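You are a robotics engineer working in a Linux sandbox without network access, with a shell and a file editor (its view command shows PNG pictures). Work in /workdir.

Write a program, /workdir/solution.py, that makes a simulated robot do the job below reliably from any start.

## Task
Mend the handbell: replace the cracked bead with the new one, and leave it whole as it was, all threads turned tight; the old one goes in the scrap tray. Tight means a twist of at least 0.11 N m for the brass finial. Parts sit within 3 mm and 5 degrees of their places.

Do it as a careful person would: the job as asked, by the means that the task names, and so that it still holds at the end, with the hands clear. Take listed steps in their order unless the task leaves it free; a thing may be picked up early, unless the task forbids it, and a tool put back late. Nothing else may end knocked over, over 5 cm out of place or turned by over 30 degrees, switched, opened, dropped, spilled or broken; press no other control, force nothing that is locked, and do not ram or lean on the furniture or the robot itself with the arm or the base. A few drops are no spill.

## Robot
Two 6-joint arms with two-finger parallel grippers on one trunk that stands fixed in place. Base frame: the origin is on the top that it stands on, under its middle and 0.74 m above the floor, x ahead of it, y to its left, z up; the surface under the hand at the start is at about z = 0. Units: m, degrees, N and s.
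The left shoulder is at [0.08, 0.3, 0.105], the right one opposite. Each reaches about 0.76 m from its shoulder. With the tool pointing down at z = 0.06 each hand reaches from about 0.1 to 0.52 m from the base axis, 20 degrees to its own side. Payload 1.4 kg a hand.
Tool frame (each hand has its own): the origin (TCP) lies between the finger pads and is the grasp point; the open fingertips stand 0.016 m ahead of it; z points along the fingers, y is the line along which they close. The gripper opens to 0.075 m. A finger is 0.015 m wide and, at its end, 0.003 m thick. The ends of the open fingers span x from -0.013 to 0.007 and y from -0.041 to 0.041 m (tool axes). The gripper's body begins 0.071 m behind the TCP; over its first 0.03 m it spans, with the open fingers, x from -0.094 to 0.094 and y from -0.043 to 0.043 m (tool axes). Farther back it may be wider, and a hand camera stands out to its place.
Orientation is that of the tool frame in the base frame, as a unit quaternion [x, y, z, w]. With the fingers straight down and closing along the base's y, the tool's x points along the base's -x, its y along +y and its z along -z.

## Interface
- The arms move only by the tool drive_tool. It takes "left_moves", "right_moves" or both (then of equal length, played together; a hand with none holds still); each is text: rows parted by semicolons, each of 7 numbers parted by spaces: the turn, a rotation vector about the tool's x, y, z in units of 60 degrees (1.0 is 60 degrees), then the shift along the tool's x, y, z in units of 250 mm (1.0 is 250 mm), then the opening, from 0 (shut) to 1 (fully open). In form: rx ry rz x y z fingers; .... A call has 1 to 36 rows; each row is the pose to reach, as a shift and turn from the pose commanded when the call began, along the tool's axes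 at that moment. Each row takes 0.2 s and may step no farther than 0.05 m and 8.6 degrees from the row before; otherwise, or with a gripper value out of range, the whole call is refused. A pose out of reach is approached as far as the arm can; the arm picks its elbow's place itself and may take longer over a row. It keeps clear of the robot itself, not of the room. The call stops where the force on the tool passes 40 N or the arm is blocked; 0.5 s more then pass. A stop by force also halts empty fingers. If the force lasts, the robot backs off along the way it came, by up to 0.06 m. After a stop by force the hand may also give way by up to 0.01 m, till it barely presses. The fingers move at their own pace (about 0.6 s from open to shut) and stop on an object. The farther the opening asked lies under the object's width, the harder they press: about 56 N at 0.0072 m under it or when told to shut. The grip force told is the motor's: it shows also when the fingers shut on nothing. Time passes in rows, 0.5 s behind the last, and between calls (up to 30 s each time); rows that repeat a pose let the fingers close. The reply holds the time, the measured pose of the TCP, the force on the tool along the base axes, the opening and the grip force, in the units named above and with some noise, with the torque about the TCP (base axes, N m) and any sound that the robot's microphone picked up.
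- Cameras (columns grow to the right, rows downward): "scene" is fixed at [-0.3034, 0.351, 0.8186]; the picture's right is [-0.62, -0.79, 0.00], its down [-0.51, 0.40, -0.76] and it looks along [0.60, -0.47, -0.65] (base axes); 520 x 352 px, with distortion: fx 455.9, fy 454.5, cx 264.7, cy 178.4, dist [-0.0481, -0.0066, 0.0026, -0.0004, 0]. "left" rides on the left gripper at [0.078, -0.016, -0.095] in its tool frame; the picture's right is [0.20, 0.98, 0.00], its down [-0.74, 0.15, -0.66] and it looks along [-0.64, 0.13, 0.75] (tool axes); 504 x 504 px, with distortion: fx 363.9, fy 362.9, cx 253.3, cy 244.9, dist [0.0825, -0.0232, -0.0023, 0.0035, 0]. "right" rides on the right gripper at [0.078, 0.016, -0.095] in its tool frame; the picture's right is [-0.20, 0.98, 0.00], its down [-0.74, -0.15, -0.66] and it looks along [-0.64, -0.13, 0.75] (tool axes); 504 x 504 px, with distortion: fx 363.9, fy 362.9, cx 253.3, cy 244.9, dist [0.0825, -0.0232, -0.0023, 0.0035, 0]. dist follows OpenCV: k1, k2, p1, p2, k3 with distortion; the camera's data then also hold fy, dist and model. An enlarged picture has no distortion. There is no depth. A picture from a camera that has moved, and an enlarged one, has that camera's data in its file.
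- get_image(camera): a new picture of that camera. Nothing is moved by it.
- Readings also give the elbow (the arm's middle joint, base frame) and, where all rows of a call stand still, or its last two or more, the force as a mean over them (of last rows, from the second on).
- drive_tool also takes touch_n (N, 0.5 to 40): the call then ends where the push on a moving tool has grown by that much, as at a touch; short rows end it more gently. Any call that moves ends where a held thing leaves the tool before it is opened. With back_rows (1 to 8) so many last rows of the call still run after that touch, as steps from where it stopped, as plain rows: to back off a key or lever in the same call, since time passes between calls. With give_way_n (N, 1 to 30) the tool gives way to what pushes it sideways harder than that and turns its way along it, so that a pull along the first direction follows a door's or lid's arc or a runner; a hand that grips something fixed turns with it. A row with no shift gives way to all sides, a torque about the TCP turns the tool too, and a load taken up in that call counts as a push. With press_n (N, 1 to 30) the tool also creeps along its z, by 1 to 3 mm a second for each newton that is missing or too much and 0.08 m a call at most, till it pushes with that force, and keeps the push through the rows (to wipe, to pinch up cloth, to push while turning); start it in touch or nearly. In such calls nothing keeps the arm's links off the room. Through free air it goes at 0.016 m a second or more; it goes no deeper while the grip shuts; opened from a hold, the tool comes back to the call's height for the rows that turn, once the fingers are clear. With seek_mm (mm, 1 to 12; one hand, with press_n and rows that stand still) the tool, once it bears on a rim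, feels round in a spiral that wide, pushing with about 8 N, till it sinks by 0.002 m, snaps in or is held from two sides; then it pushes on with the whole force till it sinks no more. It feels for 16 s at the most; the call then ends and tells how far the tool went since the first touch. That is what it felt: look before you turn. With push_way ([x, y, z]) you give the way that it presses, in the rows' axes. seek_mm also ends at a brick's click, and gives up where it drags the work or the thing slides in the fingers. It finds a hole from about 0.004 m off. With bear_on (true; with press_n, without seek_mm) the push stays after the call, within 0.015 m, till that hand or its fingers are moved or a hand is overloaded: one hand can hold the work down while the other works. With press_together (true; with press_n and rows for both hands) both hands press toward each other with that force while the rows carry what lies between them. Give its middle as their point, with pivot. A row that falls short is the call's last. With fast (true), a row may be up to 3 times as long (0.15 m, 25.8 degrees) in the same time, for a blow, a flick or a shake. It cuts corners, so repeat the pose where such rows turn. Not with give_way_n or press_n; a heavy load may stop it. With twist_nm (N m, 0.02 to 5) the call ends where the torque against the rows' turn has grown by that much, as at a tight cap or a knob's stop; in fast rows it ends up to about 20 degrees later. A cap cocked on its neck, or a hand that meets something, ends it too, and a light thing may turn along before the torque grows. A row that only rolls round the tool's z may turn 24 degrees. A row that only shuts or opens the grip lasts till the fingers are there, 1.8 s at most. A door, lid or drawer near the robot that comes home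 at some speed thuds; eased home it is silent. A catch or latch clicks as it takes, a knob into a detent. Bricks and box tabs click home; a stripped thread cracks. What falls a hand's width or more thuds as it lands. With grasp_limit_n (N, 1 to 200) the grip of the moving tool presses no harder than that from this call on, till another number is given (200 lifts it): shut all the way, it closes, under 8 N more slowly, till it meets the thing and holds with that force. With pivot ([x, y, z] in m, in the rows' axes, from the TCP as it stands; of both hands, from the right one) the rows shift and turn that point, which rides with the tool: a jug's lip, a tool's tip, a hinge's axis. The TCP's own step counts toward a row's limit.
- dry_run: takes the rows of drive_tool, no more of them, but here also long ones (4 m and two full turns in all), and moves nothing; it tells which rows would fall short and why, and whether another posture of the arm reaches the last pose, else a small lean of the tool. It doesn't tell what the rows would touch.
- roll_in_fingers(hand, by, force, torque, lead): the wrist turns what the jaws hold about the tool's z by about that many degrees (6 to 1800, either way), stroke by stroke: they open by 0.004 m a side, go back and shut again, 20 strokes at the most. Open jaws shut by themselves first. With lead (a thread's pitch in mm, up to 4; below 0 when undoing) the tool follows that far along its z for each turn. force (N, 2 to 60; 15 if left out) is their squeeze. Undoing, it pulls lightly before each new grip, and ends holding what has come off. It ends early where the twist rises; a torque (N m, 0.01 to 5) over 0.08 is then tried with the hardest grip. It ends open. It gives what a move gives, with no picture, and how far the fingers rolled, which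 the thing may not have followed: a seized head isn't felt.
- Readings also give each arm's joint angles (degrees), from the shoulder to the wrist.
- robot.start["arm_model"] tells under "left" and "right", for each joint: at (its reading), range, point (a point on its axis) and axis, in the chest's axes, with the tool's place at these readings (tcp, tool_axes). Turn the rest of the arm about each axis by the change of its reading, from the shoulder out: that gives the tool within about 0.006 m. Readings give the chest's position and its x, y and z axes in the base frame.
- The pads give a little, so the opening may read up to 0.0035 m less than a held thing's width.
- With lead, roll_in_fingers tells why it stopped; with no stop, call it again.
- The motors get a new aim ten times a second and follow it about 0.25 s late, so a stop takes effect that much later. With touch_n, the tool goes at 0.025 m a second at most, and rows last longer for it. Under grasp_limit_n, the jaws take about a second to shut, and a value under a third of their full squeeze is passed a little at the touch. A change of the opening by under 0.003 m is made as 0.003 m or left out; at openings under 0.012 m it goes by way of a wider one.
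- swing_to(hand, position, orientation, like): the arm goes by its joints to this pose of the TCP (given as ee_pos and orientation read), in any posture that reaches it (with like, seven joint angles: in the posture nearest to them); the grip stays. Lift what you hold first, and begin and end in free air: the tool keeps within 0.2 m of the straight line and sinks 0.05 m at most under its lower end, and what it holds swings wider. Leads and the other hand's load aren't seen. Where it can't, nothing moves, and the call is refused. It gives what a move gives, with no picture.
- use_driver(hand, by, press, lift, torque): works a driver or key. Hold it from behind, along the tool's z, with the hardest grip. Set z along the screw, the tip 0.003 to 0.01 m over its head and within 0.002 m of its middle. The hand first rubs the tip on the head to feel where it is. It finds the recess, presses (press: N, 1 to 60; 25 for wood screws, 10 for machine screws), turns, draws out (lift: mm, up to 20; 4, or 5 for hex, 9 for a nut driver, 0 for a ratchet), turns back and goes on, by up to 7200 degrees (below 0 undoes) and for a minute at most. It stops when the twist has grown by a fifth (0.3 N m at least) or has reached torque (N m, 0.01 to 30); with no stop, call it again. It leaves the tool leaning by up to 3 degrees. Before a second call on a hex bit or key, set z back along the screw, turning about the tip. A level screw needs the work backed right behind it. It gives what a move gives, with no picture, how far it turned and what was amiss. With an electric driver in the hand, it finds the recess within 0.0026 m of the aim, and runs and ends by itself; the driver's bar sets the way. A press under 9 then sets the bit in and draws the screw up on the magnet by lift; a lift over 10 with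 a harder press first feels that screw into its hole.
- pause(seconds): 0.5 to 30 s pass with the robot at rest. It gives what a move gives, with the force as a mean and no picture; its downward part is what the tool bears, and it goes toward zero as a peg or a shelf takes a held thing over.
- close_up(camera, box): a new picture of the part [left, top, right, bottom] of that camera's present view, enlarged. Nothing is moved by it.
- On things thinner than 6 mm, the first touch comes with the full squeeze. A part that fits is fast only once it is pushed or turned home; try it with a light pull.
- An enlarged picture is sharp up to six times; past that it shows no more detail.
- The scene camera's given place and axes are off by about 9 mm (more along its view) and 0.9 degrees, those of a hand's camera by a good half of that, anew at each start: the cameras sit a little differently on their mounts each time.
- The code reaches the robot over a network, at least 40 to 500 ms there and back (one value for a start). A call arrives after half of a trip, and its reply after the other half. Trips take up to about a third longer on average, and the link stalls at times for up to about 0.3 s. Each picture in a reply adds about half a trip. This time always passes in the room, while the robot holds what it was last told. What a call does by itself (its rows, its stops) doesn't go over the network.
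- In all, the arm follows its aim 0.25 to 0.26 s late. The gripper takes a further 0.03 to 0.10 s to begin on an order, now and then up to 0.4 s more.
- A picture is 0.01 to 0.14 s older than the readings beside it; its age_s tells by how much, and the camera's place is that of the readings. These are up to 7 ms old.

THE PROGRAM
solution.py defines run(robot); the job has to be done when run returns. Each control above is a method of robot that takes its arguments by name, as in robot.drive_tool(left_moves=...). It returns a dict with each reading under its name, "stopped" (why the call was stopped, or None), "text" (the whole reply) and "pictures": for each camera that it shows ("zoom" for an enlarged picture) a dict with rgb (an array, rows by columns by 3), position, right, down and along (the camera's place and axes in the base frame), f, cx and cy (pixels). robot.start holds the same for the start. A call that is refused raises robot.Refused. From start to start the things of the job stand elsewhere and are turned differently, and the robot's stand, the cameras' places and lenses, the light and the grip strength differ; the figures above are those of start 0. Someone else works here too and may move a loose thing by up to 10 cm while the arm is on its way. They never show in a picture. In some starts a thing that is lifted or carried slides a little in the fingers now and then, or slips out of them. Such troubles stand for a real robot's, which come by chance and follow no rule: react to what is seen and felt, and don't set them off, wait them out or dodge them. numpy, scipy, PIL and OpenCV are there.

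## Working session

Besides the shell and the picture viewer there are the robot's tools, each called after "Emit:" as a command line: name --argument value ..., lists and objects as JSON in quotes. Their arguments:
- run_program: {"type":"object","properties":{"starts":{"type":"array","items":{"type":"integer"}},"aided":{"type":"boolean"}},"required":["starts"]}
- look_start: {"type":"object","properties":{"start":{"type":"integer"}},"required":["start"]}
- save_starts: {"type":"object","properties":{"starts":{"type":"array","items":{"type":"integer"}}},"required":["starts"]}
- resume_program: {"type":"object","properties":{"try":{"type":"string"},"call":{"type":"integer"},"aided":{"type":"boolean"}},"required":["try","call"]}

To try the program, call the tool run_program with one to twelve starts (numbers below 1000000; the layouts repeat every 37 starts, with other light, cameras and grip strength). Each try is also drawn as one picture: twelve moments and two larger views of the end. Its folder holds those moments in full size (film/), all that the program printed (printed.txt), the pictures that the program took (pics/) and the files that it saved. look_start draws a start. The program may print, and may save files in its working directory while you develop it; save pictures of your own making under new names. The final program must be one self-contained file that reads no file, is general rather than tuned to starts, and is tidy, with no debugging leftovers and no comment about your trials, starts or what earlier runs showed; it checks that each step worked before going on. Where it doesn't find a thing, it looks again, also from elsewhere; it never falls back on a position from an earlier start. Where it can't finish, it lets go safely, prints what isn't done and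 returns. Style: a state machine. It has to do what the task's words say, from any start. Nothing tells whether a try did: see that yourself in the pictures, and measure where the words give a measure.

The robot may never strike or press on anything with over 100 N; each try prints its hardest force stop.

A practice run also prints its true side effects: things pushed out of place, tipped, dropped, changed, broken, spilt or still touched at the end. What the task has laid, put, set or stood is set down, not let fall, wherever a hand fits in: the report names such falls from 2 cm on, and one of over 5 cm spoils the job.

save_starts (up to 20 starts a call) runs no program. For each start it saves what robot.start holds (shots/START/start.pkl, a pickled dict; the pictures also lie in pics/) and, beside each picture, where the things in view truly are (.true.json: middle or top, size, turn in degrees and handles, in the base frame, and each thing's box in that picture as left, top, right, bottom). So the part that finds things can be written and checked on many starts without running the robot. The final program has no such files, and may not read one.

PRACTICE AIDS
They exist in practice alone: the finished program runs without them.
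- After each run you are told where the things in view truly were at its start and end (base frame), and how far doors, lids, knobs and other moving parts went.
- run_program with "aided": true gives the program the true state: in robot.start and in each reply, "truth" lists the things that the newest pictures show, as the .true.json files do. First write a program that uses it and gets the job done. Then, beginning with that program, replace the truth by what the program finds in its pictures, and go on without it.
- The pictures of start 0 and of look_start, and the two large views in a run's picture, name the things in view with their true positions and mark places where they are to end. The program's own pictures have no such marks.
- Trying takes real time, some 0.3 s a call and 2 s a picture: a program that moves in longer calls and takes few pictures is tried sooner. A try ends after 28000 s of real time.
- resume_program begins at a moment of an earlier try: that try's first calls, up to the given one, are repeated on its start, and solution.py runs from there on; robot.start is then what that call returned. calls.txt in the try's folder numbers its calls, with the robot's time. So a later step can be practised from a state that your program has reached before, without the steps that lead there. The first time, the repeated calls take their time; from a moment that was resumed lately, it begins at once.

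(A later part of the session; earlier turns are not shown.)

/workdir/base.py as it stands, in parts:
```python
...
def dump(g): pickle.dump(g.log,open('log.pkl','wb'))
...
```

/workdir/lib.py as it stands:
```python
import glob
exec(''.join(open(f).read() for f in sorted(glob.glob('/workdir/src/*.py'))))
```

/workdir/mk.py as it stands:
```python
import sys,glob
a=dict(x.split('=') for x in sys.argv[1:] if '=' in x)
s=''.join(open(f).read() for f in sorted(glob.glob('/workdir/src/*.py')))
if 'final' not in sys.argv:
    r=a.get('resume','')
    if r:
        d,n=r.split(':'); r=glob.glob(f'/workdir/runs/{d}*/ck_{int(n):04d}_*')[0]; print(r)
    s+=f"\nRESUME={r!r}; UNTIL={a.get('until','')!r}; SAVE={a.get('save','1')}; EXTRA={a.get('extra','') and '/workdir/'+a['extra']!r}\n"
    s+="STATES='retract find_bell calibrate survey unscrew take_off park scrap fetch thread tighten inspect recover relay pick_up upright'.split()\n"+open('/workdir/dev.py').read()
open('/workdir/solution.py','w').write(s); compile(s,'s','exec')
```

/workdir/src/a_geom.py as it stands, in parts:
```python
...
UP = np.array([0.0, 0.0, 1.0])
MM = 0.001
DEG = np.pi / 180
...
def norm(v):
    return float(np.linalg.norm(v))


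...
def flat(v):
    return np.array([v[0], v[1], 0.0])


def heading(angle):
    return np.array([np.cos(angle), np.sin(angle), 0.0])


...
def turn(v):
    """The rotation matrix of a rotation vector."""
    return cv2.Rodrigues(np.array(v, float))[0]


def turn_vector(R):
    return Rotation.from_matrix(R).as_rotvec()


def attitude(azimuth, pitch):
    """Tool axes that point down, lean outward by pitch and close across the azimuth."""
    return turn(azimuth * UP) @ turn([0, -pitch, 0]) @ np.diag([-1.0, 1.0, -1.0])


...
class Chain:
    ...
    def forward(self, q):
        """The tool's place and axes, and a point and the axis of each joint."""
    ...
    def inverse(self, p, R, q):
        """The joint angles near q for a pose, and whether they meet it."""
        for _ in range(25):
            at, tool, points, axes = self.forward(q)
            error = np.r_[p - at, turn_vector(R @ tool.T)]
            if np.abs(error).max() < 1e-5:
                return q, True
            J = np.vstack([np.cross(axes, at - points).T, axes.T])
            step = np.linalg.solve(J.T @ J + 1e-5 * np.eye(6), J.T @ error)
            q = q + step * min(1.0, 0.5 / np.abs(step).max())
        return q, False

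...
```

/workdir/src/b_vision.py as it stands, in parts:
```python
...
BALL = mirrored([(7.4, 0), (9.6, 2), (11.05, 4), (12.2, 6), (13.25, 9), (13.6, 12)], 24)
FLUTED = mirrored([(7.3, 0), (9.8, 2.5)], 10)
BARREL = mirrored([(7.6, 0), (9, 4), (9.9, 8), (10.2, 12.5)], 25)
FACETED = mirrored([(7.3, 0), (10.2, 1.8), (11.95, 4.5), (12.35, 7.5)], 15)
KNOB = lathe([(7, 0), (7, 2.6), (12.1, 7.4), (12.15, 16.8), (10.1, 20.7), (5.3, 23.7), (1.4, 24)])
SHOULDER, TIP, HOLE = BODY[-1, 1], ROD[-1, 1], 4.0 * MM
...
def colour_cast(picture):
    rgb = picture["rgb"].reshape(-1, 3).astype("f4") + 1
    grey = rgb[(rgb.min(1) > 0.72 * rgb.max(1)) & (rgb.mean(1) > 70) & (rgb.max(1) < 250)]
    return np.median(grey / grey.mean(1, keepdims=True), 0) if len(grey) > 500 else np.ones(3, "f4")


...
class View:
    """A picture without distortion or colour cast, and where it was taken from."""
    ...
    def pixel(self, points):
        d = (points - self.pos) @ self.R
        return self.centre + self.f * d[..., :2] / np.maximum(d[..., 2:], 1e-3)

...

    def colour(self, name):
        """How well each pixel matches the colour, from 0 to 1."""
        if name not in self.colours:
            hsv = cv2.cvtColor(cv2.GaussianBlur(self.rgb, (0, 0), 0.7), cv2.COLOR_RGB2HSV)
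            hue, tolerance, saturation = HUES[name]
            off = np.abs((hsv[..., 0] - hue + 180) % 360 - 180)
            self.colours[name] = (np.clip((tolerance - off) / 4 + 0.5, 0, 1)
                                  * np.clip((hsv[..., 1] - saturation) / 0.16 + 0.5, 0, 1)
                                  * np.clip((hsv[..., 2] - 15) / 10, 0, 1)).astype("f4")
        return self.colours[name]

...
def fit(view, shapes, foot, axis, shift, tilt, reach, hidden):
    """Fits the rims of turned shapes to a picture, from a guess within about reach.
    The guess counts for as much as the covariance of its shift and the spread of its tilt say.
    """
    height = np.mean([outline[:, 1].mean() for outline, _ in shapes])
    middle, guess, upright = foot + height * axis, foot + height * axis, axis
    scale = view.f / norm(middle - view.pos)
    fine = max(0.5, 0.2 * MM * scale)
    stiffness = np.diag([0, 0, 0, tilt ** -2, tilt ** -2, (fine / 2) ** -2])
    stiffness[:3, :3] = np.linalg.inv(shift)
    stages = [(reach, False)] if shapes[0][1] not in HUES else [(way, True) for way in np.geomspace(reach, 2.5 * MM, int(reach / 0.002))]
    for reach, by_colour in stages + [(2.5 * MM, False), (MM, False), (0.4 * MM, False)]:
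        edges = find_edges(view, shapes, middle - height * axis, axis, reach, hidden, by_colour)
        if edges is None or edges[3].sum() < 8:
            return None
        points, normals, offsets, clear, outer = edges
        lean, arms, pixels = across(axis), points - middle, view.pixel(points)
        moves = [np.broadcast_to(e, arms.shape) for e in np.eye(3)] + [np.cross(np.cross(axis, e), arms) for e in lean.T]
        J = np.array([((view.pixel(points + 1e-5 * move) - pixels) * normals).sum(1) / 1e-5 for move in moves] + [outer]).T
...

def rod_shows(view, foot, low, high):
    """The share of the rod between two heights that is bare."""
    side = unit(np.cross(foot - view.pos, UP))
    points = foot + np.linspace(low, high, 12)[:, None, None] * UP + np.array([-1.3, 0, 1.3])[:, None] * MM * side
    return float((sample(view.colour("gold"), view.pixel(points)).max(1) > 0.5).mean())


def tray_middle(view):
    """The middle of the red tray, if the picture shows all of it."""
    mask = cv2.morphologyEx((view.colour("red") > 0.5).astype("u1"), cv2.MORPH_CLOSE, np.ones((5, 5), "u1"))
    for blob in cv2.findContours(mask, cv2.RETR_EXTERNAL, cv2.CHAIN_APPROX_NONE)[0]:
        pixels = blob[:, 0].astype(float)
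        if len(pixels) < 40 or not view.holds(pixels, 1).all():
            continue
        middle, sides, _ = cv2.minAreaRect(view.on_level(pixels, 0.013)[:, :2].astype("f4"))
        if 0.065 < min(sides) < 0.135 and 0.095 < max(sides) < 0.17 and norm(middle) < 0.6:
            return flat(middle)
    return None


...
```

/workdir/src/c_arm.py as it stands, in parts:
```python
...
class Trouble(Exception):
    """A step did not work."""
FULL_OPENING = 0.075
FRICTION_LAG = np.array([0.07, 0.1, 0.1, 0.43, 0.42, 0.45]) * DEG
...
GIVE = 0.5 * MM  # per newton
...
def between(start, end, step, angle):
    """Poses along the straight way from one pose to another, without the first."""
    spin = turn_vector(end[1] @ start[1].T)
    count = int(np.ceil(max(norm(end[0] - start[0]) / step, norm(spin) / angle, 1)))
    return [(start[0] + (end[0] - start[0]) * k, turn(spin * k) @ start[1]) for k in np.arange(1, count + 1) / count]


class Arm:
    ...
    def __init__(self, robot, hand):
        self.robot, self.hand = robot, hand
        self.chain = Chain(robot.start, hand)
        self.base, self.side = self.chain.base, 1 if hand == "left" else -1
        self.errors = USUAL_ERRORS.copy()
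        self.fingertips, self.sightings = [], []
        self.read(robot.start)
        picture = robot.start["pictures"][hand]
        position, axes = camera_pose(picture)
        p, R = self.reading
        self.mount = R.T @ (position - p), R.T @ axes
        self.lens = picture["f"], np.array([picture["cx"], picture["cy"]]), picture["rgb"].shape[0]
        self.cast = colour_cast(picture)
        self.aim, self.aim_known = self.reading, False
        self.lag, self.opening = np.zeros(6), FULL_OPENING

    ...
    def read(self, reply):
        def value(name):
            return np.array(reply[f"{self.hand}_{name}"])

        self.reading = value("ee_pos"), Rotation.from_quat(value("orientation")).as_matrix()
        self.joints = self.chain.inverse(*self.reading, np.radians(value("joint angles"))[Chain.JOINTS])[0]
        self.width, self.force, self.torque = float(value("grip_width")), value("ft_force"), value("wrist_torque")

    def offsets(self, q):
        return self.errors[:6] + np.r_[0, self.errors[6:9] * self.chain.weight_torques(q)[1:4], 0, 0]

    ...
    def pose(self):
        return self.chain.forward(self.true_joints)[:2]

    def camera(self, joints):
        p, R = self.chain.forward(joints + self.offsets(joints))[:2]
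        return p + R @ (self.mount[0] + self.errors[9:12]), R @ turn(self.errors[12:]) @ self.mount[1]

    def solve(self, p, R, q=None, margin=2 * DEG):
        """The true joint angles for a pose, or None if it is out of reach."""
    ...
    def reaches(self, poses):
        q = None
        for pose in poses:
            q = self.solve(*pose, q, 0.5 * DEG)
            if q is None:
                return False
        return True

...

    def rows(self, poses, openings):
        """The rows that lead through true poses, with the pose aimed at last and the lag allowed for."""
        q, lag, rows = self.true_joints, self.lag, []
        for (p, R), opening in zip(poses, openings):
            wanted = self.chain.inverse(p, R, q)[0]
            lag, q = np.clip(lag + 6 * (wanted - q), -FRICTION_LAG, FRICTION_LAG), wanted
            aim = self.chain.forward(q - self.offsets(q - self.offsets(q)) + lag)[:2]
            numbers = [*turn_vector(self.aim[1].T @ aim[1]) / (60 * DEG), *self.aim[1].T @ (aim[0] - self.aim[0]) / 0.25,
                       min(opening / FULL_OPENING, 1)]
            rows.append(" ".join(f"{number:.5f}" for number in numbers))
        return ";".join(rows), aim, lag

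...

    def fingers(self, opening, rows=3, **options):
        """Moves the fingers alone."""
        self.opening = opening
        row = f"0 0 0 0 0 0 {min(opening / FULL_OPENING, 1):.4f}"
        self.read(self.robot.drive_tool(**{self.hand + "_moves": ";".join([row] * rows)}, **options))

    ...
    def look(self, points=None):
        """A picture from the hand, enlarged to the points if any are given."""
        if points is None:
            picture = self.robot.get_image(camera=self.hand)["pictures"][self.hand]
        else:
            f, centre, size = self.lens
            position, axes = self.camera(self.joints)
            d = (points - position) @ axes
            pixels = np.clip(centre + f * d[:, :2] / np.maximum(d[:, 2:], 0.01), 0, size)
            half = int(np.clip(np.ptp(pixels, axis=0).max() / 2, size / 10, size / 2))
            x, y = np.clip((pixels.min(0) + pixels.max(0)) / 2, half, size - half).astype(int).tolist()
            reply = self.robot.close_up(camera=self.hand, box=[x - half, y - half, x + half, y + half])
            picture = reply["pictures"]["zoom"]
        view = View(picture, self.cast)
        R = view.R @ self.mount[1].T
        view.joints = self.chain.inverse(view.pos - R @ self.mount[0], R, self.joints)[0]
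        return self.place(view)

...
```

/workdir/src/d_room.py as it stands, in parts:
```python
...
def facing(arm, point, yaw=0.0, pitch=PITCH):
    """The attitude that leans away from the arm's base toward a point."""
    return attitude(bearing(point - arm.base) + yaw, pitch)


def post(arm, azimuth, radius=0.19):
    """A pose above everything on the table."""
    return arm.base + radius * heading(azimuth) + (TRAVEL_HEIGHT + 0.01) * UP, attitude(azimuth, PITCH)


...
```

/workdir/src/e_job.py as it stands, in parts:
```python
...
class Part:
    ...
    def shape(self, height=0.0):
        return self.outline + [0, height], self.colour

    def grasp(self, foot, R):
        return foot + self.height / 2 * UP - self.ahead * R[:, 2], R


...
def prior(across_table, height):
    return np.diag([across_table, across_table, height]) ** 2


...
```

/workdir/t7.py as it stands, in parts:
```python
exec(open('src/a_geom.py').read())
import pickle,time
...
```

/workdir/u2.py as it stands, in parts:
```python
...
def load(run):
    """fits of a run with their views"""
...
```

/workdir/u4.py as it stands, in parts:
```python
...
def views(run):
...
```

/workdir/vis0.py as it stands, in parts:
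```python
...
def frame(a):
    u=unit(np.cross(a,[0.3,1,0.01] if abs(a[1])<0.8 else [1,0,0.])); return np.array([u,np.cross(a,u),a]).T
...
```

```bash
cd /workdir && cp -r src src_024 && python - <<'E'
import re
s=open('src/c_arm.py').read()
a=s.index('    def rows(self'); b=s.index('    def fingers(self')
new='''    def step_to(self, p, R, q):
        """The true joint angles for a pose near q. The wrist's joints stick, so they are spared tiny turns."""
        wanted = self.chain.inverse(p, R, q)[0]
        wanted[3:] = np.where(np.abs(wanted - q)[3:] < 0.3 * DEG, q[3:], wanted[3:])
        at, _, points, axes = self.chain.forward(wanted)
        wanted[:3] += np.linalg.lstsq(np.cross(axes, at - points)[:3].T, p - at, rcond=0.05)[0]
        return wanted

    def rows(self, poses, openings):
        """The rows that lead through true poses, the pose that the last aims at and the true pose to come of it."""
        q, rows = self.true_joints, []
        lag = np.clip(self.chain.inverse(*self.aim, self.joints)[0] - self.joints, -FRICTION_LAG, FRICTION_LAG)
        for (p, R), opening in zip(poses, openings):
            wanted = self.step_to(p, R, q)
            lag, q = np.clip(lag + 6 * (wanted - q), -FRICTION_LAG, FRICTION_LAG), wanted
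            aim = self.chain.forward(q - self.offsets(q - self.offsets(q)) + lag)[:2]
            numbers = [*turn_vector(self.aim[1].T @ aim[1]) / (60 * DEG), *self.aim[1].T @ (aim[0] - self.aim[0]) / 0.25,
                       min(opening / FULL_OPENING, 1)]
            rows.append(" ".join(f"{number:.5f}" for number in numbers))
        return ";".join(rows), aim, self.chain.forward(q)[:2]

    def can_follow(self, poses):
        if not self.reaches(poses):
            return False
        poses = poses[::-1][::len(poses) // 36 + 1][::-1]
        rows = self.rows(poses, [max(self.opening, self.width)] * len(poses))[0]
        return "every row is in reach" in self.robot.dry_run(**{self.hand + "_moves": rows})

    def drive(self, poses, opening=None, **options):
        """Leads the tool through poses; returns why it stopped early, or None, and the pose that it should have."""
        openings = np.broadcast_to(self.opening if opening is None else opening, len(poses))
        for first in range(0, len(poses), 36):
            part = slice(first, first + 36)
            rows, aim, planned = self.rows(poses[part], openings[part])
            reply = self.robot.drive_tool(**{self.hand + "_moves": rows}, **options)
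            self.read(reply)
            self.aim, self.opening = aim, openings[part][-1]
            if reply["stopped"]:
                self.aim, self.aim_known = self.reading, False
                break
        return reply["stopped"], planned

    def follow(self, poses, opening=None, free=True):
        """Follows poses to their end; returns how far the tool ends from the last. Free: nothing is touched."""
        stopped, (p, R) = self.drive(poses + poses[-1:], opening)
        if stopped:
            raise Trouble(f"the {self.hand} arm was stopped ({stopped})")
        at, axes = self.pose
        if norm(at - p) > (0.007 if free and self.aim_known else 0.02):
            self.aim, self.aim_known = self.reading, False
            raise Trouble(f"the {self.hand} arm fell short")
        if free:
            trust = 0.35 if self.aim_known else 1.0
            self.aim = self.aim[0] + trust * (at - p), turn(trust * turn_vector(axes @ R.T)) @ self.aim[1]
            self.aim_known = True
        return at - poses[-1][0]

    def go(self, p, R, opening=None, step=0.02, free=True):
        return self.follow(between(self.pose, (p, R), step, 6 * DEG), opening, free)

    def rise(self, height, opening=None, step=0.015):
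        p, R = self.pose
        return self.go(p + height * UP, R, opening, step)

    def settle(self, p, R, within, step=0.02):
        """Goes to a pose in free air and corrects until it is that close."""
        for _ in range(3):
            if norm(flat(self.go(p, R, step=step))) < within:
                break

    def press_and_turn(self, force, centre, angle, **options):
        """Presses down and turns the tool about the upright through a centre; returns the turn and any stop."""
        p, R = self.pose
        count = int(np.ceil(abs(angle) / (7 * DEG)))
        turns = [turn(UP * angle * max(k, 0) / max(count, 1)) for k in range(-2, count + 1)]
        stopped, _ = self.drive([(centre + spin @ (p - centre), spin @ R) for spin in turns],
                                press_n=force, push_way=(-UP @ self.aim[1]).tolist(), **options)
        self.aim, self.aim_known = (flat(self.aim[0]) + (self.reading[0][2] - GIVE * force) * UP, self.aim[1]), False
        return turn_vector(self.pose[1] @ R.T)[2], stopped

'''
s=s[:a]+new+s[b:]
s=s.replace("self.lag, self.opening = np.zeros(6), FULL_OPENING","self.opening = FULL_OPENING")
s=s.replace('''            f, centre, size = self.lens
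            position, axes = self.camera(self.joints)
            d = (points - position) @ axes
            pixels = np.clip(centre + f * d[:, :2] / np.maximum(d[:, 2:], 0.01), 0, size)
            half = int(np.clip(np.ptp(pixels, axis=0).max() / 2, size / 10, size / 2))
            x, y = np.clip((pixels.min(0) + pixels.max(0)) / 2, half, size - half).astype(int).tolist()
            reply = self.robot.close_up(camera=self.hand, box=[x - half, y - half, x + half, y + half])
            picture = reply["pictures"]["zoom"]
''','''            self.lens.pos, self.lens.R = self.camera(self.joints)
            picture = self.robot.close_up(camera=self.hand, box=self.lens.frame(points))["pictures"]["zoom"]
''')
s=s.replace('''        self.lens = picture["f"], np.array([picture["cx"], picture["cy"]]), picture["rgb"].shape[0]
        self.cast = colour_cast(picture)
''','''        self.cast = colour_cast(picture)
        self.lens = View(picture, self.cast)
''')
open('src/c_arm.py','w').write(s)
s=open('src/b_vision.py').read()
s=s.replace('''    def colour(self, name):''','''    def frame(self, points):
        """The square to enlarge in order to see the points."""
        pixels = np.clip(self.pixel(points), 0, self.size)
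        half = int(np.clip(np.ptp(pixels, axis=0).max() / 2, self.size.max() / 10, self.size.min() / 2))
        x, y = np.clip((pixels.min(0) + pixels.max(0)) / 2, half, self.size - half).astype(int).tolist()
        return [x - half, y - half, x + half, y + half]

    def colour(self, name):''')
open('src/b_vision.py','w').write(s)
s=open('src/a_geom.py').read()
s=s.replace('''        """The joint angles near q for a pose, and whether they meet it."""
''','''        """The joint angles near q for a pose, and whether they meet it."""
        q = q.copy()
''')
open('src/a_geom.py','w').write(s)
E
cat > u7.py <<'E'
from u4 import *
np.set_printoptions(precision=2,suppress=True,linewidth=200)
H=[24,10,25,15,10]; Z=62+np.r_[0,np.cumsum(H)]
for run in ['024_start3','024_start1','026_start3','027_start1']:
  for f in views('runs/'+run):
    if len(f['shapes'])<2 or not f['ok']: continue
    if f['state'] in('unscrew',) and f['n']%7: continue
    v=f['view']; foot=f['foot']; out=[]
    for k in range(5):
        d=v.pos-foot-Z[k+1]*MM*UP; slope=d[2]/norm(flat(d))
        out.append(rod_shows(v,foot,(Z[k]+1)*MM,max(Z[k+1]-1-5*slope,Z[k]+2)*MM))
    out.append(rod_shows(v,foot,TIP+4*MM,TIP+12*MM))
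    print(run,f['n'],f['state'],len(f['shapes'])-2,np.array(out),'slope %.1f'%slope)
E
python u7.py | awk 'NR%2==0' | head -60
```

```text
024_start3 17 calibrate 6 [0.   0.   0.   0.   0.83 1.  ] slope 0.9
024_start3 27 calibrate 6 [0.   0.   0.   0.   0.08 1.  ] slope 0.2
024_start3 37 calibrate 6 [0.   0.   0.   0.   0.33 1.  ] slope 0.7
024_start3 47 calibrate 6 [0.   0.   0.08 0.   0.08 1.  ] slope 0.9
024_start3 126 unscrew 6 [0. 0. 0. 0. 0. 1.] slope 0.8
024_start3 140 unscrew 6 [0.   0.   0.08 0.   0.   1.  ] slope 0.8
024_start3 154 unscrew 6 [0. 0. 0. 0. 0. 1.] slope 0.8
024_start3 190 take_off 5 [0.   0.   0.08 0.   0.   0.  ] slope 0.9
024_start3 194 take_off 5 [0.   0.   0.08 0.   0.   0.  ] slope 0.6
024_start3 208 take_off 4 [0.   0.   0.08 0.   0.58 0.  ] slope 0.9
024_start3 224 take_off 3 [0.   0.   0.   0.75 1.   0.  ] slope 1.0
024_start3 228 take_off 3 [0. 0. 0. 1. 1. 0.] slope 0.3
024_start3 245 take_off 2 [0. 0. 1. 1. 1. 0.] slope 0.2
024_start3 258 take_off 1 [0.  1.  1.  1.  0.5 0. ] slope -0.0
024_start3 262 take_off 1 [0.   0.83 1.   1.   0.5  0.  ] slope -0.0
024_start3 292 thread 0 [1. 1. 1. 1. 1. 0.] slope 1.0
024_start1 17 calibrate 6 [0.  0.  0.  0.  0.5 1. ] slope 0.8
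024_start1 27 calibrate 6 [0.   0.   0.   0.   0.5  0.92] slope 0.7
024_start1 37 calibrate 6 [0. 0. 0. 0. 0. 1.] slope 0.1
024_start1 56 unscrew 6 [0.   0.   0.08 0.   0.75 1.  ] slope 1.1
024_start1 112 unscrew 6 [0.   0.   0.08 0.   0.   1.  ] slope 0.7
024_start1 154 unscrew 5 [0.   0.   0.   0.   0.33 1.  ] slope 0.8
024_start1 168 take_off 5 [0.   0.   0.08 0.   0.   0.  ] slope 0.6
024_start1 182 take_off 4 [0.   0.   0.08 0.   1.   0.  ] slope 0.5
024_start1 186 take_off 4 [0.   0.   0.08 0.   1.   0.  ] slope 0.5
024_start1 203 take_off 3 [0. 0. 0. 1. 1. 0.] slope 0.2
024_start1 220 take_off 2 [0. 0. 1. 1. 1. 0.] slope 0.9
024_start1 224 take_off 2 [0. 0. 1. 1. 1. 0.] slope 0.1
024_start1 238 take_off 1 [0.   1.   1.   1.   0.67 0.  ] slope -0.1
024_start1 242 take_off 1 [0.   1.   1.   1.   0.67 0.  ] slope -0.1
026_start3 442 data 1 [0. 0. 1. 1. 1. 0.] slope 0.9
026_start3 450 data 1 [0. 1. 1. 1. 1. 0.] slope 0.1
026_start3 458 data 1 [0.   0.83 1.   1.   1.   1.  ] slope 0.8
026_start3 466 data 1 [0. 0. 1. 1. 1. 0.] slope 0.9
026_start3 474 data 1 [0. 0. 1. 1. 1. 0.] slope 1.0
026_start3 482 data 1 [0. 1. 1. 1. 1. 0.] slope 0.1
026_start3 490 data 1 [0. 1. 1. 1. 1. 0.] slope 0.1
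027_start1 399 data 0 [1. 1. 1. 1. 1. 0.] slope 0.1
027_start1 407 data 0 [1. 1. 1. 1. 1. 0.] slope 0.1
027_start1 415 data 0 [1. 1. 1. 1. 1. 0.] slope 0.9
027_start1 423 data 0 [1. 1. 1. 1. 1. 0.] slope 0.1
027_start1 431 data 0 [1. 1. 1. 1. 1. 0.] slope 0.1
```

```bash
cd /workdir && cat > u7.py <<'E'
from u4 import *
np.set_printoptions(precision=2,suppress=True,linewidth=200)
H=[24,10,25,15,10]; Z=62+np.r_[0,np.cumsum(H)]
S=[(BALL,'purple'),(FLUTED,'silver'),(BARREL,'green'),(FACETED,'orange'),(FLUTED,'silver'),(KNOB,'gold')]
res={}
for run in ['024_start3','024_start1','026_start3','027_start1']:
  for f in views('runs/'+run):
    if len(f['shapes'])<2 or not f['ok']: continue
    if f['state'] in('unscrew',): continue
    v=f['view']; foot=f['foot']; n=len(f['shapes'])-2
    for k in (n-1,n):
        if not 0<=k<6: continue
        s=fit(v,[S[k]],foot+Z[k]*MM*f['axis'],f['axis'],prior(0.4*MM,1*MM),0.5*DEG,2*MM,f['hidden'])
        res.setdefault((k,k<n),[]).append(0 if s is None else s.share)
for k in sorted(res): print(k,np.array(res[k]))
E
cat >> src/b_vision.py <<'E'
E
sed -i 's/for way in np.geomspace(reach, 2.5 \* MM, int(reach \/ 0.002))/for way in np.geomspace(reach, 2.5 * MM, int(reach \/ 0.002) or 1)/' src/b_vision.py; python u7.py
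```

```text
(0, False) [0 0 0 0 0 0 0 0 0 0 0]
(0, True) [0.67 0.88 0.92 0.91 0.89 0.86 0.85 0.86 0.86 0.85 0.88 0.93 0.58 0.87 0.89 0.86 0.87 0.89 0.77 0.9  0.87 0.91 0.92]
(1, False) [0.16 0.24 0.3  0.23 0.23 0.19 0.33 0.24 0.23 0.31 0.16 0.11 0.33 0.15 0.23 0.05 0.16 0.15 0.06 0.21 0.13 0.26 0.21]
(1, True) [0.25 0.83 0.83 0.82 0.81]
(2, False) [0.18 0.   0.   0.   0.  ]
(2, True) [0.93 0.89 0.94 0.94 0.91 0.93]
(3, False) [0 0 0 0 0 0]
(3, True) [0.92 0.85 0.94 0.91 0.89 0.88]
(4, False) [0.22 0.43 0.23 0.34 0.32 0.35]
(4, True) [0.9  0.91 0.92 0.92 0.91 0.94]
(5, False) [0.   0.29 0.29 0.13 0.   0.23]
(5, True) [0.93 0.96 1.   0.91 0.92 0.97 0.85 0.98 0.96 0.9  0.99 0.96 0.99 0.93 0.88 0.98]
```

```bash
cd /workdir && cat e10.py e11.py e12.py; ls runs/01[6-9]* runs/020*; tail -n 30 runs/019_start1/printed.txt runs/020_start1/printed.txt | cut -c1-200; python -c "
import pickle,numpy as np
s=pickle.load(open('shots/0/start.pkl','rb')); m=s['arm_model']['right']
for k in m: print(k,m[k])"
```

```text
def run(robot):
    g=Rig(robot); A=g.R; B=g.L; A.dc=np.array([-0.0023,-0.0012,0.0073]); A.grip=0
    b=np.array(g.T('brass bell')[0]['centre'])*[1,1,0]; az,e=azim(A,b)
    A.go(A.cp+0.012*Z); A.go(A.cp,tool(az,20),hold=2)
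    B.go([0.33,0.28,0.2],tool(-5,35)); B.go([0.24,0.1,0.24],tool(-50,45,0)); B.go([0.23,0.0,0.17],tool(-80,48,0),hold=3)
    full(g,B); zoom_at(g,B,b+0.16*Z,0.07); 
    A.go(A.cp-0.03*e+0.0*Z,hold=2); full(g,A); zoom_at(g,A,b+0.15*Z,0.04)
    zoom_at(g,B,b+0.15*Z,0.07); 
    n=np.array(g.T('new bead')[0]['centre'])
    A.go(A.cp-0.06*e); A.go(n-0.045*e+0.06*Z,tool(az,5),hold=2); full(g,A); zoom_at(g,A,n,0.05)
    dump(g)
def run(robot):
    g=Rig(robot); A=g.R; rng=np.random.default_rng(0); K=A.kin
    az=25; R=tool(az,20); p0=np.array([0.06+0.2*np.cos(np.radians(az)),-0.3+0.2*np.sin(np.radians(az)),0.215])
    A.go([0.28,-0.3,0.18],tool(0,15)); A.go(p0,R,hold=2); L=[]
    C=np.radians([0.08,0.12,0.12,0.45,0.45,0.45]); lag=np.zeros(6)
    for k in range(70):
        s=rng.choice([0.001,0.003,0.012])
        p=A.p+rng.normal(0,s,3); p=p0+np.clip(p-p0,-0.02,0.02); q0=K.ik(A.p,A.R,A.q)[0]; q=K.ik(p,R,q0)[0]
        lag=np.clip(lag+6*(q-q0),-C,C); n=3; rows=[]
        for i in range(1,n+1):
            pp,RR,_,_=K.fk(q0+(q-q0)*i/n+lag); rows.append((pp,RR,1))
        A.path(rows+rows[-1:]); q1=K.ik(A.p,A.R,A.q)[0]; f=np.r_[A.f,A.t]
        g.call('pause',seconds=0.5)
        L.append(dict(q0=q0,q=q,lag=lag,q1=q1,q2=K.ik(A.p,A.R,A.q)[0],e=A.p-p,s=s,f=f,J=K.fk(q1)[2]))
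    pickle.dump(L,open('ff.pkl','wb'))
def run(robot):
    g=Rig(robot); A=g.R; K=A.kin; first=3
    A.go([0.28,-0.3,0.2],tool(0,15)); A.go([0.22,-0.2,0.22],tool(35,20),hold=2); L=[]
    for z,pit in ((0.02,20),(0.08,20),(0.02,0)):
      for r in (0.10,0.13,0.16,0.19):
        line=''
        for d in (-110,-80,-50,0,50,80,110):
            az=40; p=np.array([0.06+r*np.cos(np.radians(az)),-0.3+r*np.sin(np.radians(az)),z]); R=tool(az+d,pit)
            q,e=K.ik(p,R,A.q); m=np.degrees(np.minimum(q-K.lim[:,0],K.lim[:,1]-q))
            o=robot.dry_run(right_moves=A.rows([(p*[1,1,0]+0.14*Z,R,0.6),(p,R,0.6)]))
            ex={k:v for k,v in o.items() if not k.startswith(('left_','right_','chest','time_s','pictures','truth','taken','text'))}
            L.append((z,pit,r,d,m.min(),m.argmin(),ex,o['text']))
    pickle.dump(L,open('dr.pkl','wb'))
runs/016_start1:
calls.txt
film
film.png
log.pkl
pics
printed.txt
solution.py

runs/017_start1:
calls.txt
film
film.png
log.pkl
pics
printed.txt
solution.py

runs/018_start1:
calls.txt
film
film.png
log.pkl
pics
printed.txt
solution.py

runs/019_start1:
calls.txt
film
film.png
pics
printed.txt
solution.py

runs/020_start1:
calls.txt
film
film.png
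log.pkl
pics
printed.txt
solution.py
==> runs/019_start1/printed.txt <==
Traceback (most recent call last):
  File "solution.py", line 236, in run
    full(g,B); zoom_at(g,B,b+0.16*Z,0.07);
               ~~~~~~~^^^^^^^^^^^^^^^^^^^
  File "solution.py", line 76, in zoom_at
    c,M=CAM[A.hand]; d=M@(A.R.T@(np.array(X)-A.p)-c); p=g.robot.start['pictures'][A.hand]
                                                        ~~~~~~~~~~~~~~~~~~~~~~~~~^^^^^^^^
KeyError: 'left'

==> runs/020_start1/printed.txt <==
at [0.24, 24.87, 0.0, 72.84, 81.97, 89.62, 0.75]
range [[-148.0, 173.0], [-88.0, 118.0], [0.0, 0.0], [2.0, 175.0], [-88.0, 88.0], [2.0, 178.0], [-118.0, 118.0]]
point [[0.06, -0.3, -0.0409], [0.08, -0.2999, 0.0], [0.08, -0.2999, 0.0], [0.191, -0.2994, 0.2395], [0.4419, -0.2984, 0.2661], [0.4818, -0.2983, 0.1923], [0.4425, -0.2982, 0.1568]]
axis [[0.0, 0.0, 1.0], [-0.0041, 1.0, 0.0], [0.0, 0.0, 0.0], [-0.0041, 1.0, 0.0], [-0.0041, 1.0, 0.0], [-1.0, -0.0041, -0.0055], [0.0055, 0.0067, -1.0]]
slides [False, False, False, False, False, False, False]
tcp [0.3992, -0.2969, 0.0256]
tool_axes [[-0.9999, 0.0089, -0.0054], [0.0089, 0.9999, 0.0067], [0.0055, 0.0067, -1.0]]
```

```bash
cd /workdir && f=$(ls runs/*/dr.pkl | head -1); python - $f <<'E'
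import pickle,sys,collections,re
L=pickle.load(open(sys.argv[1],'rb'))
seen=set()
for z,pit,r,d,m,j,ex,t in L:
    if d==-110: print('\n',z,pit,r,end=': ')
    print('ok' if 'every row is in reach' in ex else 'X%d'%(m>0),end=' ')
for z,pit,r,d,m,j,ex,t in L:
    k=re.sub(r'[-\d.]+','',str(ex))
    if k not in seen: seen.add(k); print('\n',z,pit,r,d,str(ex)[:600])
E
```

```text
 0.02 20 0.1: X0 X1 X1 X1 X1 X1 X0 
 0.02 20 0.13: X1 X1 X1 X1 X1 X1 X1 
 0.02 20 0.16: X1 ok ok X1 ok ok X1 
 0.02 20 0.19: X1 ok ok X1 ok ok X1 
 0.08 20 0.1: X0 X1 X1 X1 X1 X1 X0 
 0.08 20 0.13: X1 ok ok X1 ok ok X1 
 0.08 20 0.16: X1 ok ok X1 ok ok X1 
 0.08 20 0.19: X1 ok ok ok ok ok X1 
 0.02 0 0.1: X1 X1 X1 X1 X1 X1 X1 
 0.02 0 0.13: X1 X1 ok X1 ok X1 X1 
 0.02 0 0.16: ok ok ok X1 ok ok ok 
 0.02 0 0.19: ok ok ok ok ok ok ok 
 0.02 20 0.1 -110 {'stopped': None, 'right hand would fall short': 'row 1, 2 (row 1: joint 4 at its end (1 is at the shoulder); short by 0.052 m and 45.0 degrees; no clear posture reaches the last pose from here)'}

 0.02 20 0.1 -50 {'stopped': None, 'right hand would fall short': "row 2 (row 2: the arm would meet the robot's body; short by 0.09 m and 0.0 degrees; no clear posture reaches the last pose from here; it does with the tool turned by [-16.0, 24.0, -7.0] degrees about the base axes)"}

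 0.02 20 0.1 0 {'stopped': None, 'right hand would fall short': "row 2 (row 2: the arm would meet the robot's body; short by 0.111 m and 0.0 degrees; no clear posture reaches the last pose from here)"}

 0.02 20 0.13 -110 {'stopped': None, 'right hand would fall short': 'row 1, 2 (row 1: joint 4 at its end (1 is at the shoulder); short by 0.032 m and 34.0 degrees; no clear posture reaches the last pose from here; it does with the tool turned by [-5.0, 13.0, -5.0] degrees about the base axes)'}

 0.02 20 0.13 -50 {'stopped': None, 'right hand would fall short': "row 2 (row 2: the arm would meet the robot's body; short by 0.023 m and 0.0 degrees; another posture of the arm reaches the last pose)"}

 0.02 20 0.16 -110 {'stopped': None, 'right hand would fall short': 'row 1 (row 1: joint 4 at its end (1 is at the shoulder); short by 0.019 m and 24.0 degrees; another posture of the arm reaches the last pose)'}

 0.02 20 0.16 -80 {'stopped': None, 'every row is in reach': ''}

 0.08 20 0.13 -110 {'stopped': None, 'right hand would fall short': 'row 1, 2 (row 1: joint 4 at its end (1 is at the shoulder); short by 0.032 m and 34.0 degrees; another posture of the arm reaches the last pose)'}
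```

```bash
cd /workdir && cat > x2.py <<'E'
j=JOB; arm=j.arms[0]; j.arm=arm
p,R=arm.pose; arm.go(flat(p)+0.225*UP,facing(arm,p)); arm.go(*post(arm,30*DEG,0.2))
OUT=[]
for r in (0.10,0.12):
  spot=arm.base+r*heading(41*DEG); tangent=np.cross(heading(41*DEG),UP)
  for lean in (-15,-30,-45,-60):
    for yaw in range(-120,121,30):
      for pitch in (20,0,-20):
        R=turn(lean*DEG*tangent)@facing(arm,spot,yaw*DEG,pitch*DEG)
        goal=j.new.grasp(spot,R); poses=[(goal[0]+0.1*heading(41*DEG)+0.08*UP,R),(goal[0]+0.03*UP,R),goal]
        if arm.solve(*goal) is None: OUT.append((r,lean,yaw,pitch,None)); continue
        o=SPY.dry_run(right_moves=arm.rows(poses,[0.04]*3)[0])
        OUT.append((r,lean,yaw,pitch,o.get('right hand would fall short','ok')))
pickle.dump(OUT,open('dr.pkl','wb'))
E
python - <<'E'
s=open('/workdir/src/b_vision.py').read()
a=s.index('def rod_shows'); b=s.index('def tray_middle')
open('/workdir/src/b_vision.py','w').write(s[:a]+s[b:])
E
python mk.py extra=x2.py; python -c "
from lib import *
R=turn(-30*DEG*np.cross(heading(0),UP))@attitude(0,0); print(R[:,2])"
```

```text
[-0.5        0.        -0.8660254]
```

Emit:
run_program --starts '[36]'

```text
start 36: the program ran to its end; ended at 42 s after 175 calls; force stops 0; side effects: none; picture: runs/028_start36/film.png
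truly, at the start (base frame, m): brass bell middle [0.285, -0.104, 0.077], turned -155.0 degrees; new bead middle [0.139, -0.231, 0.012], turned -121.0 degrees; green barrel bead middle [0.285, -0.104, 0.108], turned -155.0 degrees; orange faceted bead middle [0.285, -0.104, 0.128], turned -155.0 degrees; silver fluted bead middle [0.285, -0.104, 0.141], turned -155.0 degrees; brass finial middle [0.285, -0.104, 0.158], turned -155.0 degrees; cracked bead middle [0.285, -0.104, 0.074], turned -155.0 degrees; scrap top [0.34, 0.06, 0.004], turned -90.0 degrees; teal stone middle [0.37, 0.295, 0.009], turned -90.0 degrees; blue stone middle [0.37, 0.355, 0.008], turned -90.0 degrees; white stone middle [0.305, 0.295, 0.007], turned -90.0 degrees; red stone middle [0.305, 0.355, 0.009], turned -90.0 degrees; red stone middle [0.24, 0.295, 0.009], turned -90.0 degrees; white stone middle [0.24, 0.355, 0.007], turned -90.0 degrees; scrap tray middle [0.34, 0.06, 0.012], turned -90.0 degrees; leaflet middle [0.551, -0.054, 0.133], turned -84.0 degrees
truly, at the end (base frame, m): brass bell middle [0.285, -0.104, 0.077], turned -155.0 degrees; new bead middle [0.139, -0.231, 0.012], turned -121.0 degrees; silver fluted bead middle [0.285, -0.104, 0.091], turned -155.0 degrees; green barrel bead middle [0.285, -0.104, 0.108], turned -155.0 degrees; orange faceted bead middle [0.285, -0.104, 0.128], turned -155.0 degrees; silver fluted bead middle [0.285, -0.104, 0.141], turned -155.0 degrees; brass finial middle [0.285, -0.104, 0.158], turned -155.0 degrees; cracked bead middle [0.285, -0.104, 0.074], turned -155.0 degrees; scrap top [0.34, 0.06, 0.004], turned -90.0 degrees; teal stone middle [0.37, 0.295, 0.009], turned -90.0 degrees; blue stone middle [0.37, 0.355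, 0.008], turned -90.0 degrees; white stone middle [0.305, 0.295, 0.007], turned -90.0 degrees; red stone middle [0.305, 0.355, 0.009], turned -90.0 degrees; red stone middle [0.24, 0.295, 0.009], turned -90.0 degrees; white stone middle [0.24, 0.355, 0.007], turned -90.0 degrees; scrap tray middle [0.34, 0.06, 0.012], turned -90.0 degrees
calls 175 t 5 cpu 2 last
```

```bash
cd /workdir && python - <<'E'
import pickle,re
L=pickle.load(open('runs/028_start36/dr.pkl','rb')); D={k[:4]:k[4] for k in L}
def c(t):
    if t is None: return '  - '
    if t=='ok': return ' OK '
    rows=t.split('(')[0]
    if '3' not in rows: return ' ok '
    m=re.search(r'short by ([\d.]+)',t); return ('B' if 'body' in t else 'J' if 'joint' in t else '?')+'%3d'%(float(m.group(1))*1000)
for r in (0.10,0.12):
  for lean in (-15,-30,-45,-60):
    print(r,lean,' | '.join(' '.join(c(D[r,lean,y,p]) for y in range(-120,121,30)) for p in (20,0,-20)))
print({re.sub(r'[-\d.]+','',t) for t in D.values() if t})
E
```

```text
0.1 -15   -  B  5 B  9  OK  B 49 B 26 B 11 B  3   -  | B 20 B  6  OK   OK  B  7 B  8 B 12 B  5 B 20 | B 35 B  3  ok   ok   ok  J 79 J 59 B 12 B 34
0.1 -30   -   ok   OK   OK  B 19 B  5 B  3  ok    -  | J 75  ok   ok   ok   ok  J 64 J 71 J 73 J 77 | J 77  ok   ok   ok   ok  J106 J 98 J 90 J 69
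0.1 -45   -   ok   ok   ok  J  9 J 48 J 77  ok    -  | J 94  ok   ok   ok   ok  J104 J 99 J100 J 99 | J 98 J108 J110 J115 J115 J115 J113 J106  ok 
0.1 -60   -    -   ok   ok   ok  J 97  ok    -    -  |   -  J109 J109 J112 J113 J113 J113 J109   -  | J106 J114   -    -    -    -    -  J117 J110
0.12 -15   -   OK   OK   OK  B 32 B  9  OK   OK    -  | B 28  OK   OK   OK  B 12 B  5  OK  B  8 B 29 | B 13  OK   ok   ok   ok   ok   ok  B 30 B 12
0.12 -30   -   ok   OK   OK  B 31  OK   OK   ok    -  |  ok   ok   ok   ok   ok   ok   ok   ok   ok  |  ok   ok   ok   ok   ok   ok   ok  J 92  ok 
0.12 -45   -   ok   ok   ok   ok   ok   ok   ok    -  | J 95  ok   ok   ok   ok   ok   ok   ok  J 97 |  ok  J109 J112   -    -    -  J115  ok   ok 
0.12 -60   -    -   ok   ok   ok   ok   ok    -    -  |   -    -    -  J112 J115 J115   -    -    -  | J109   -    -    -    -    -    -    -  J112
{'row , ,  (row : joint  at its end ( is at the shoulder); short by  m and  degrees; another posture of the arm reaches the last pose)', 'row ,  (row : joint  at its end ( is at the shoulder); short by  m and  degrees; no clear posture reaches the last pose from here; it does with the tool turned by [, , ] degrees about the base axes)', 'row ,  (row : joint  at its end ( is at the shoulder); short by  m and  degrees; another posture of the arm reaches the last pose)', 'row , ,  (row : joint  at its end ( is at the shoulder); short by  m and  degrees; no clear posture reaches the last pose from here)', 'row  (row : joint  at its end ( is at the shoulder); short by  m and  degrees; another posture of the arm reaches the last pose)', "row  (row : the arm would meet the robot's body; short by  m and  degrees; no clear posture reaches the last pose from here; it does with the tool turned by [, , ] degrees about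 the base axes)", "row ,  (row : the arm would meet the robot's body; short by  m and  degrees; no clear posture reaches the last pose from here; it does with the tool turned by [, , ] degrees about the base axes)", "row ,  (row : the arm would meet the robot's body; short by  m and  degrees; no clear posture reaches the last pose from here)", 'row  (row : joint  at its end ( is at the shoulder); short by  m and  degrees; no clear posture reaches the last pose from here; it does with the tool turned by [, , ] degrees about the base axes)', 'ok', 'row , ,  (row : joint  at its end ( is at the shoulder); short by  m and  degrees; no clear posture reaches the last pose from here; it does with the tool turned by [, , ] degrees about the base axes)'}
```

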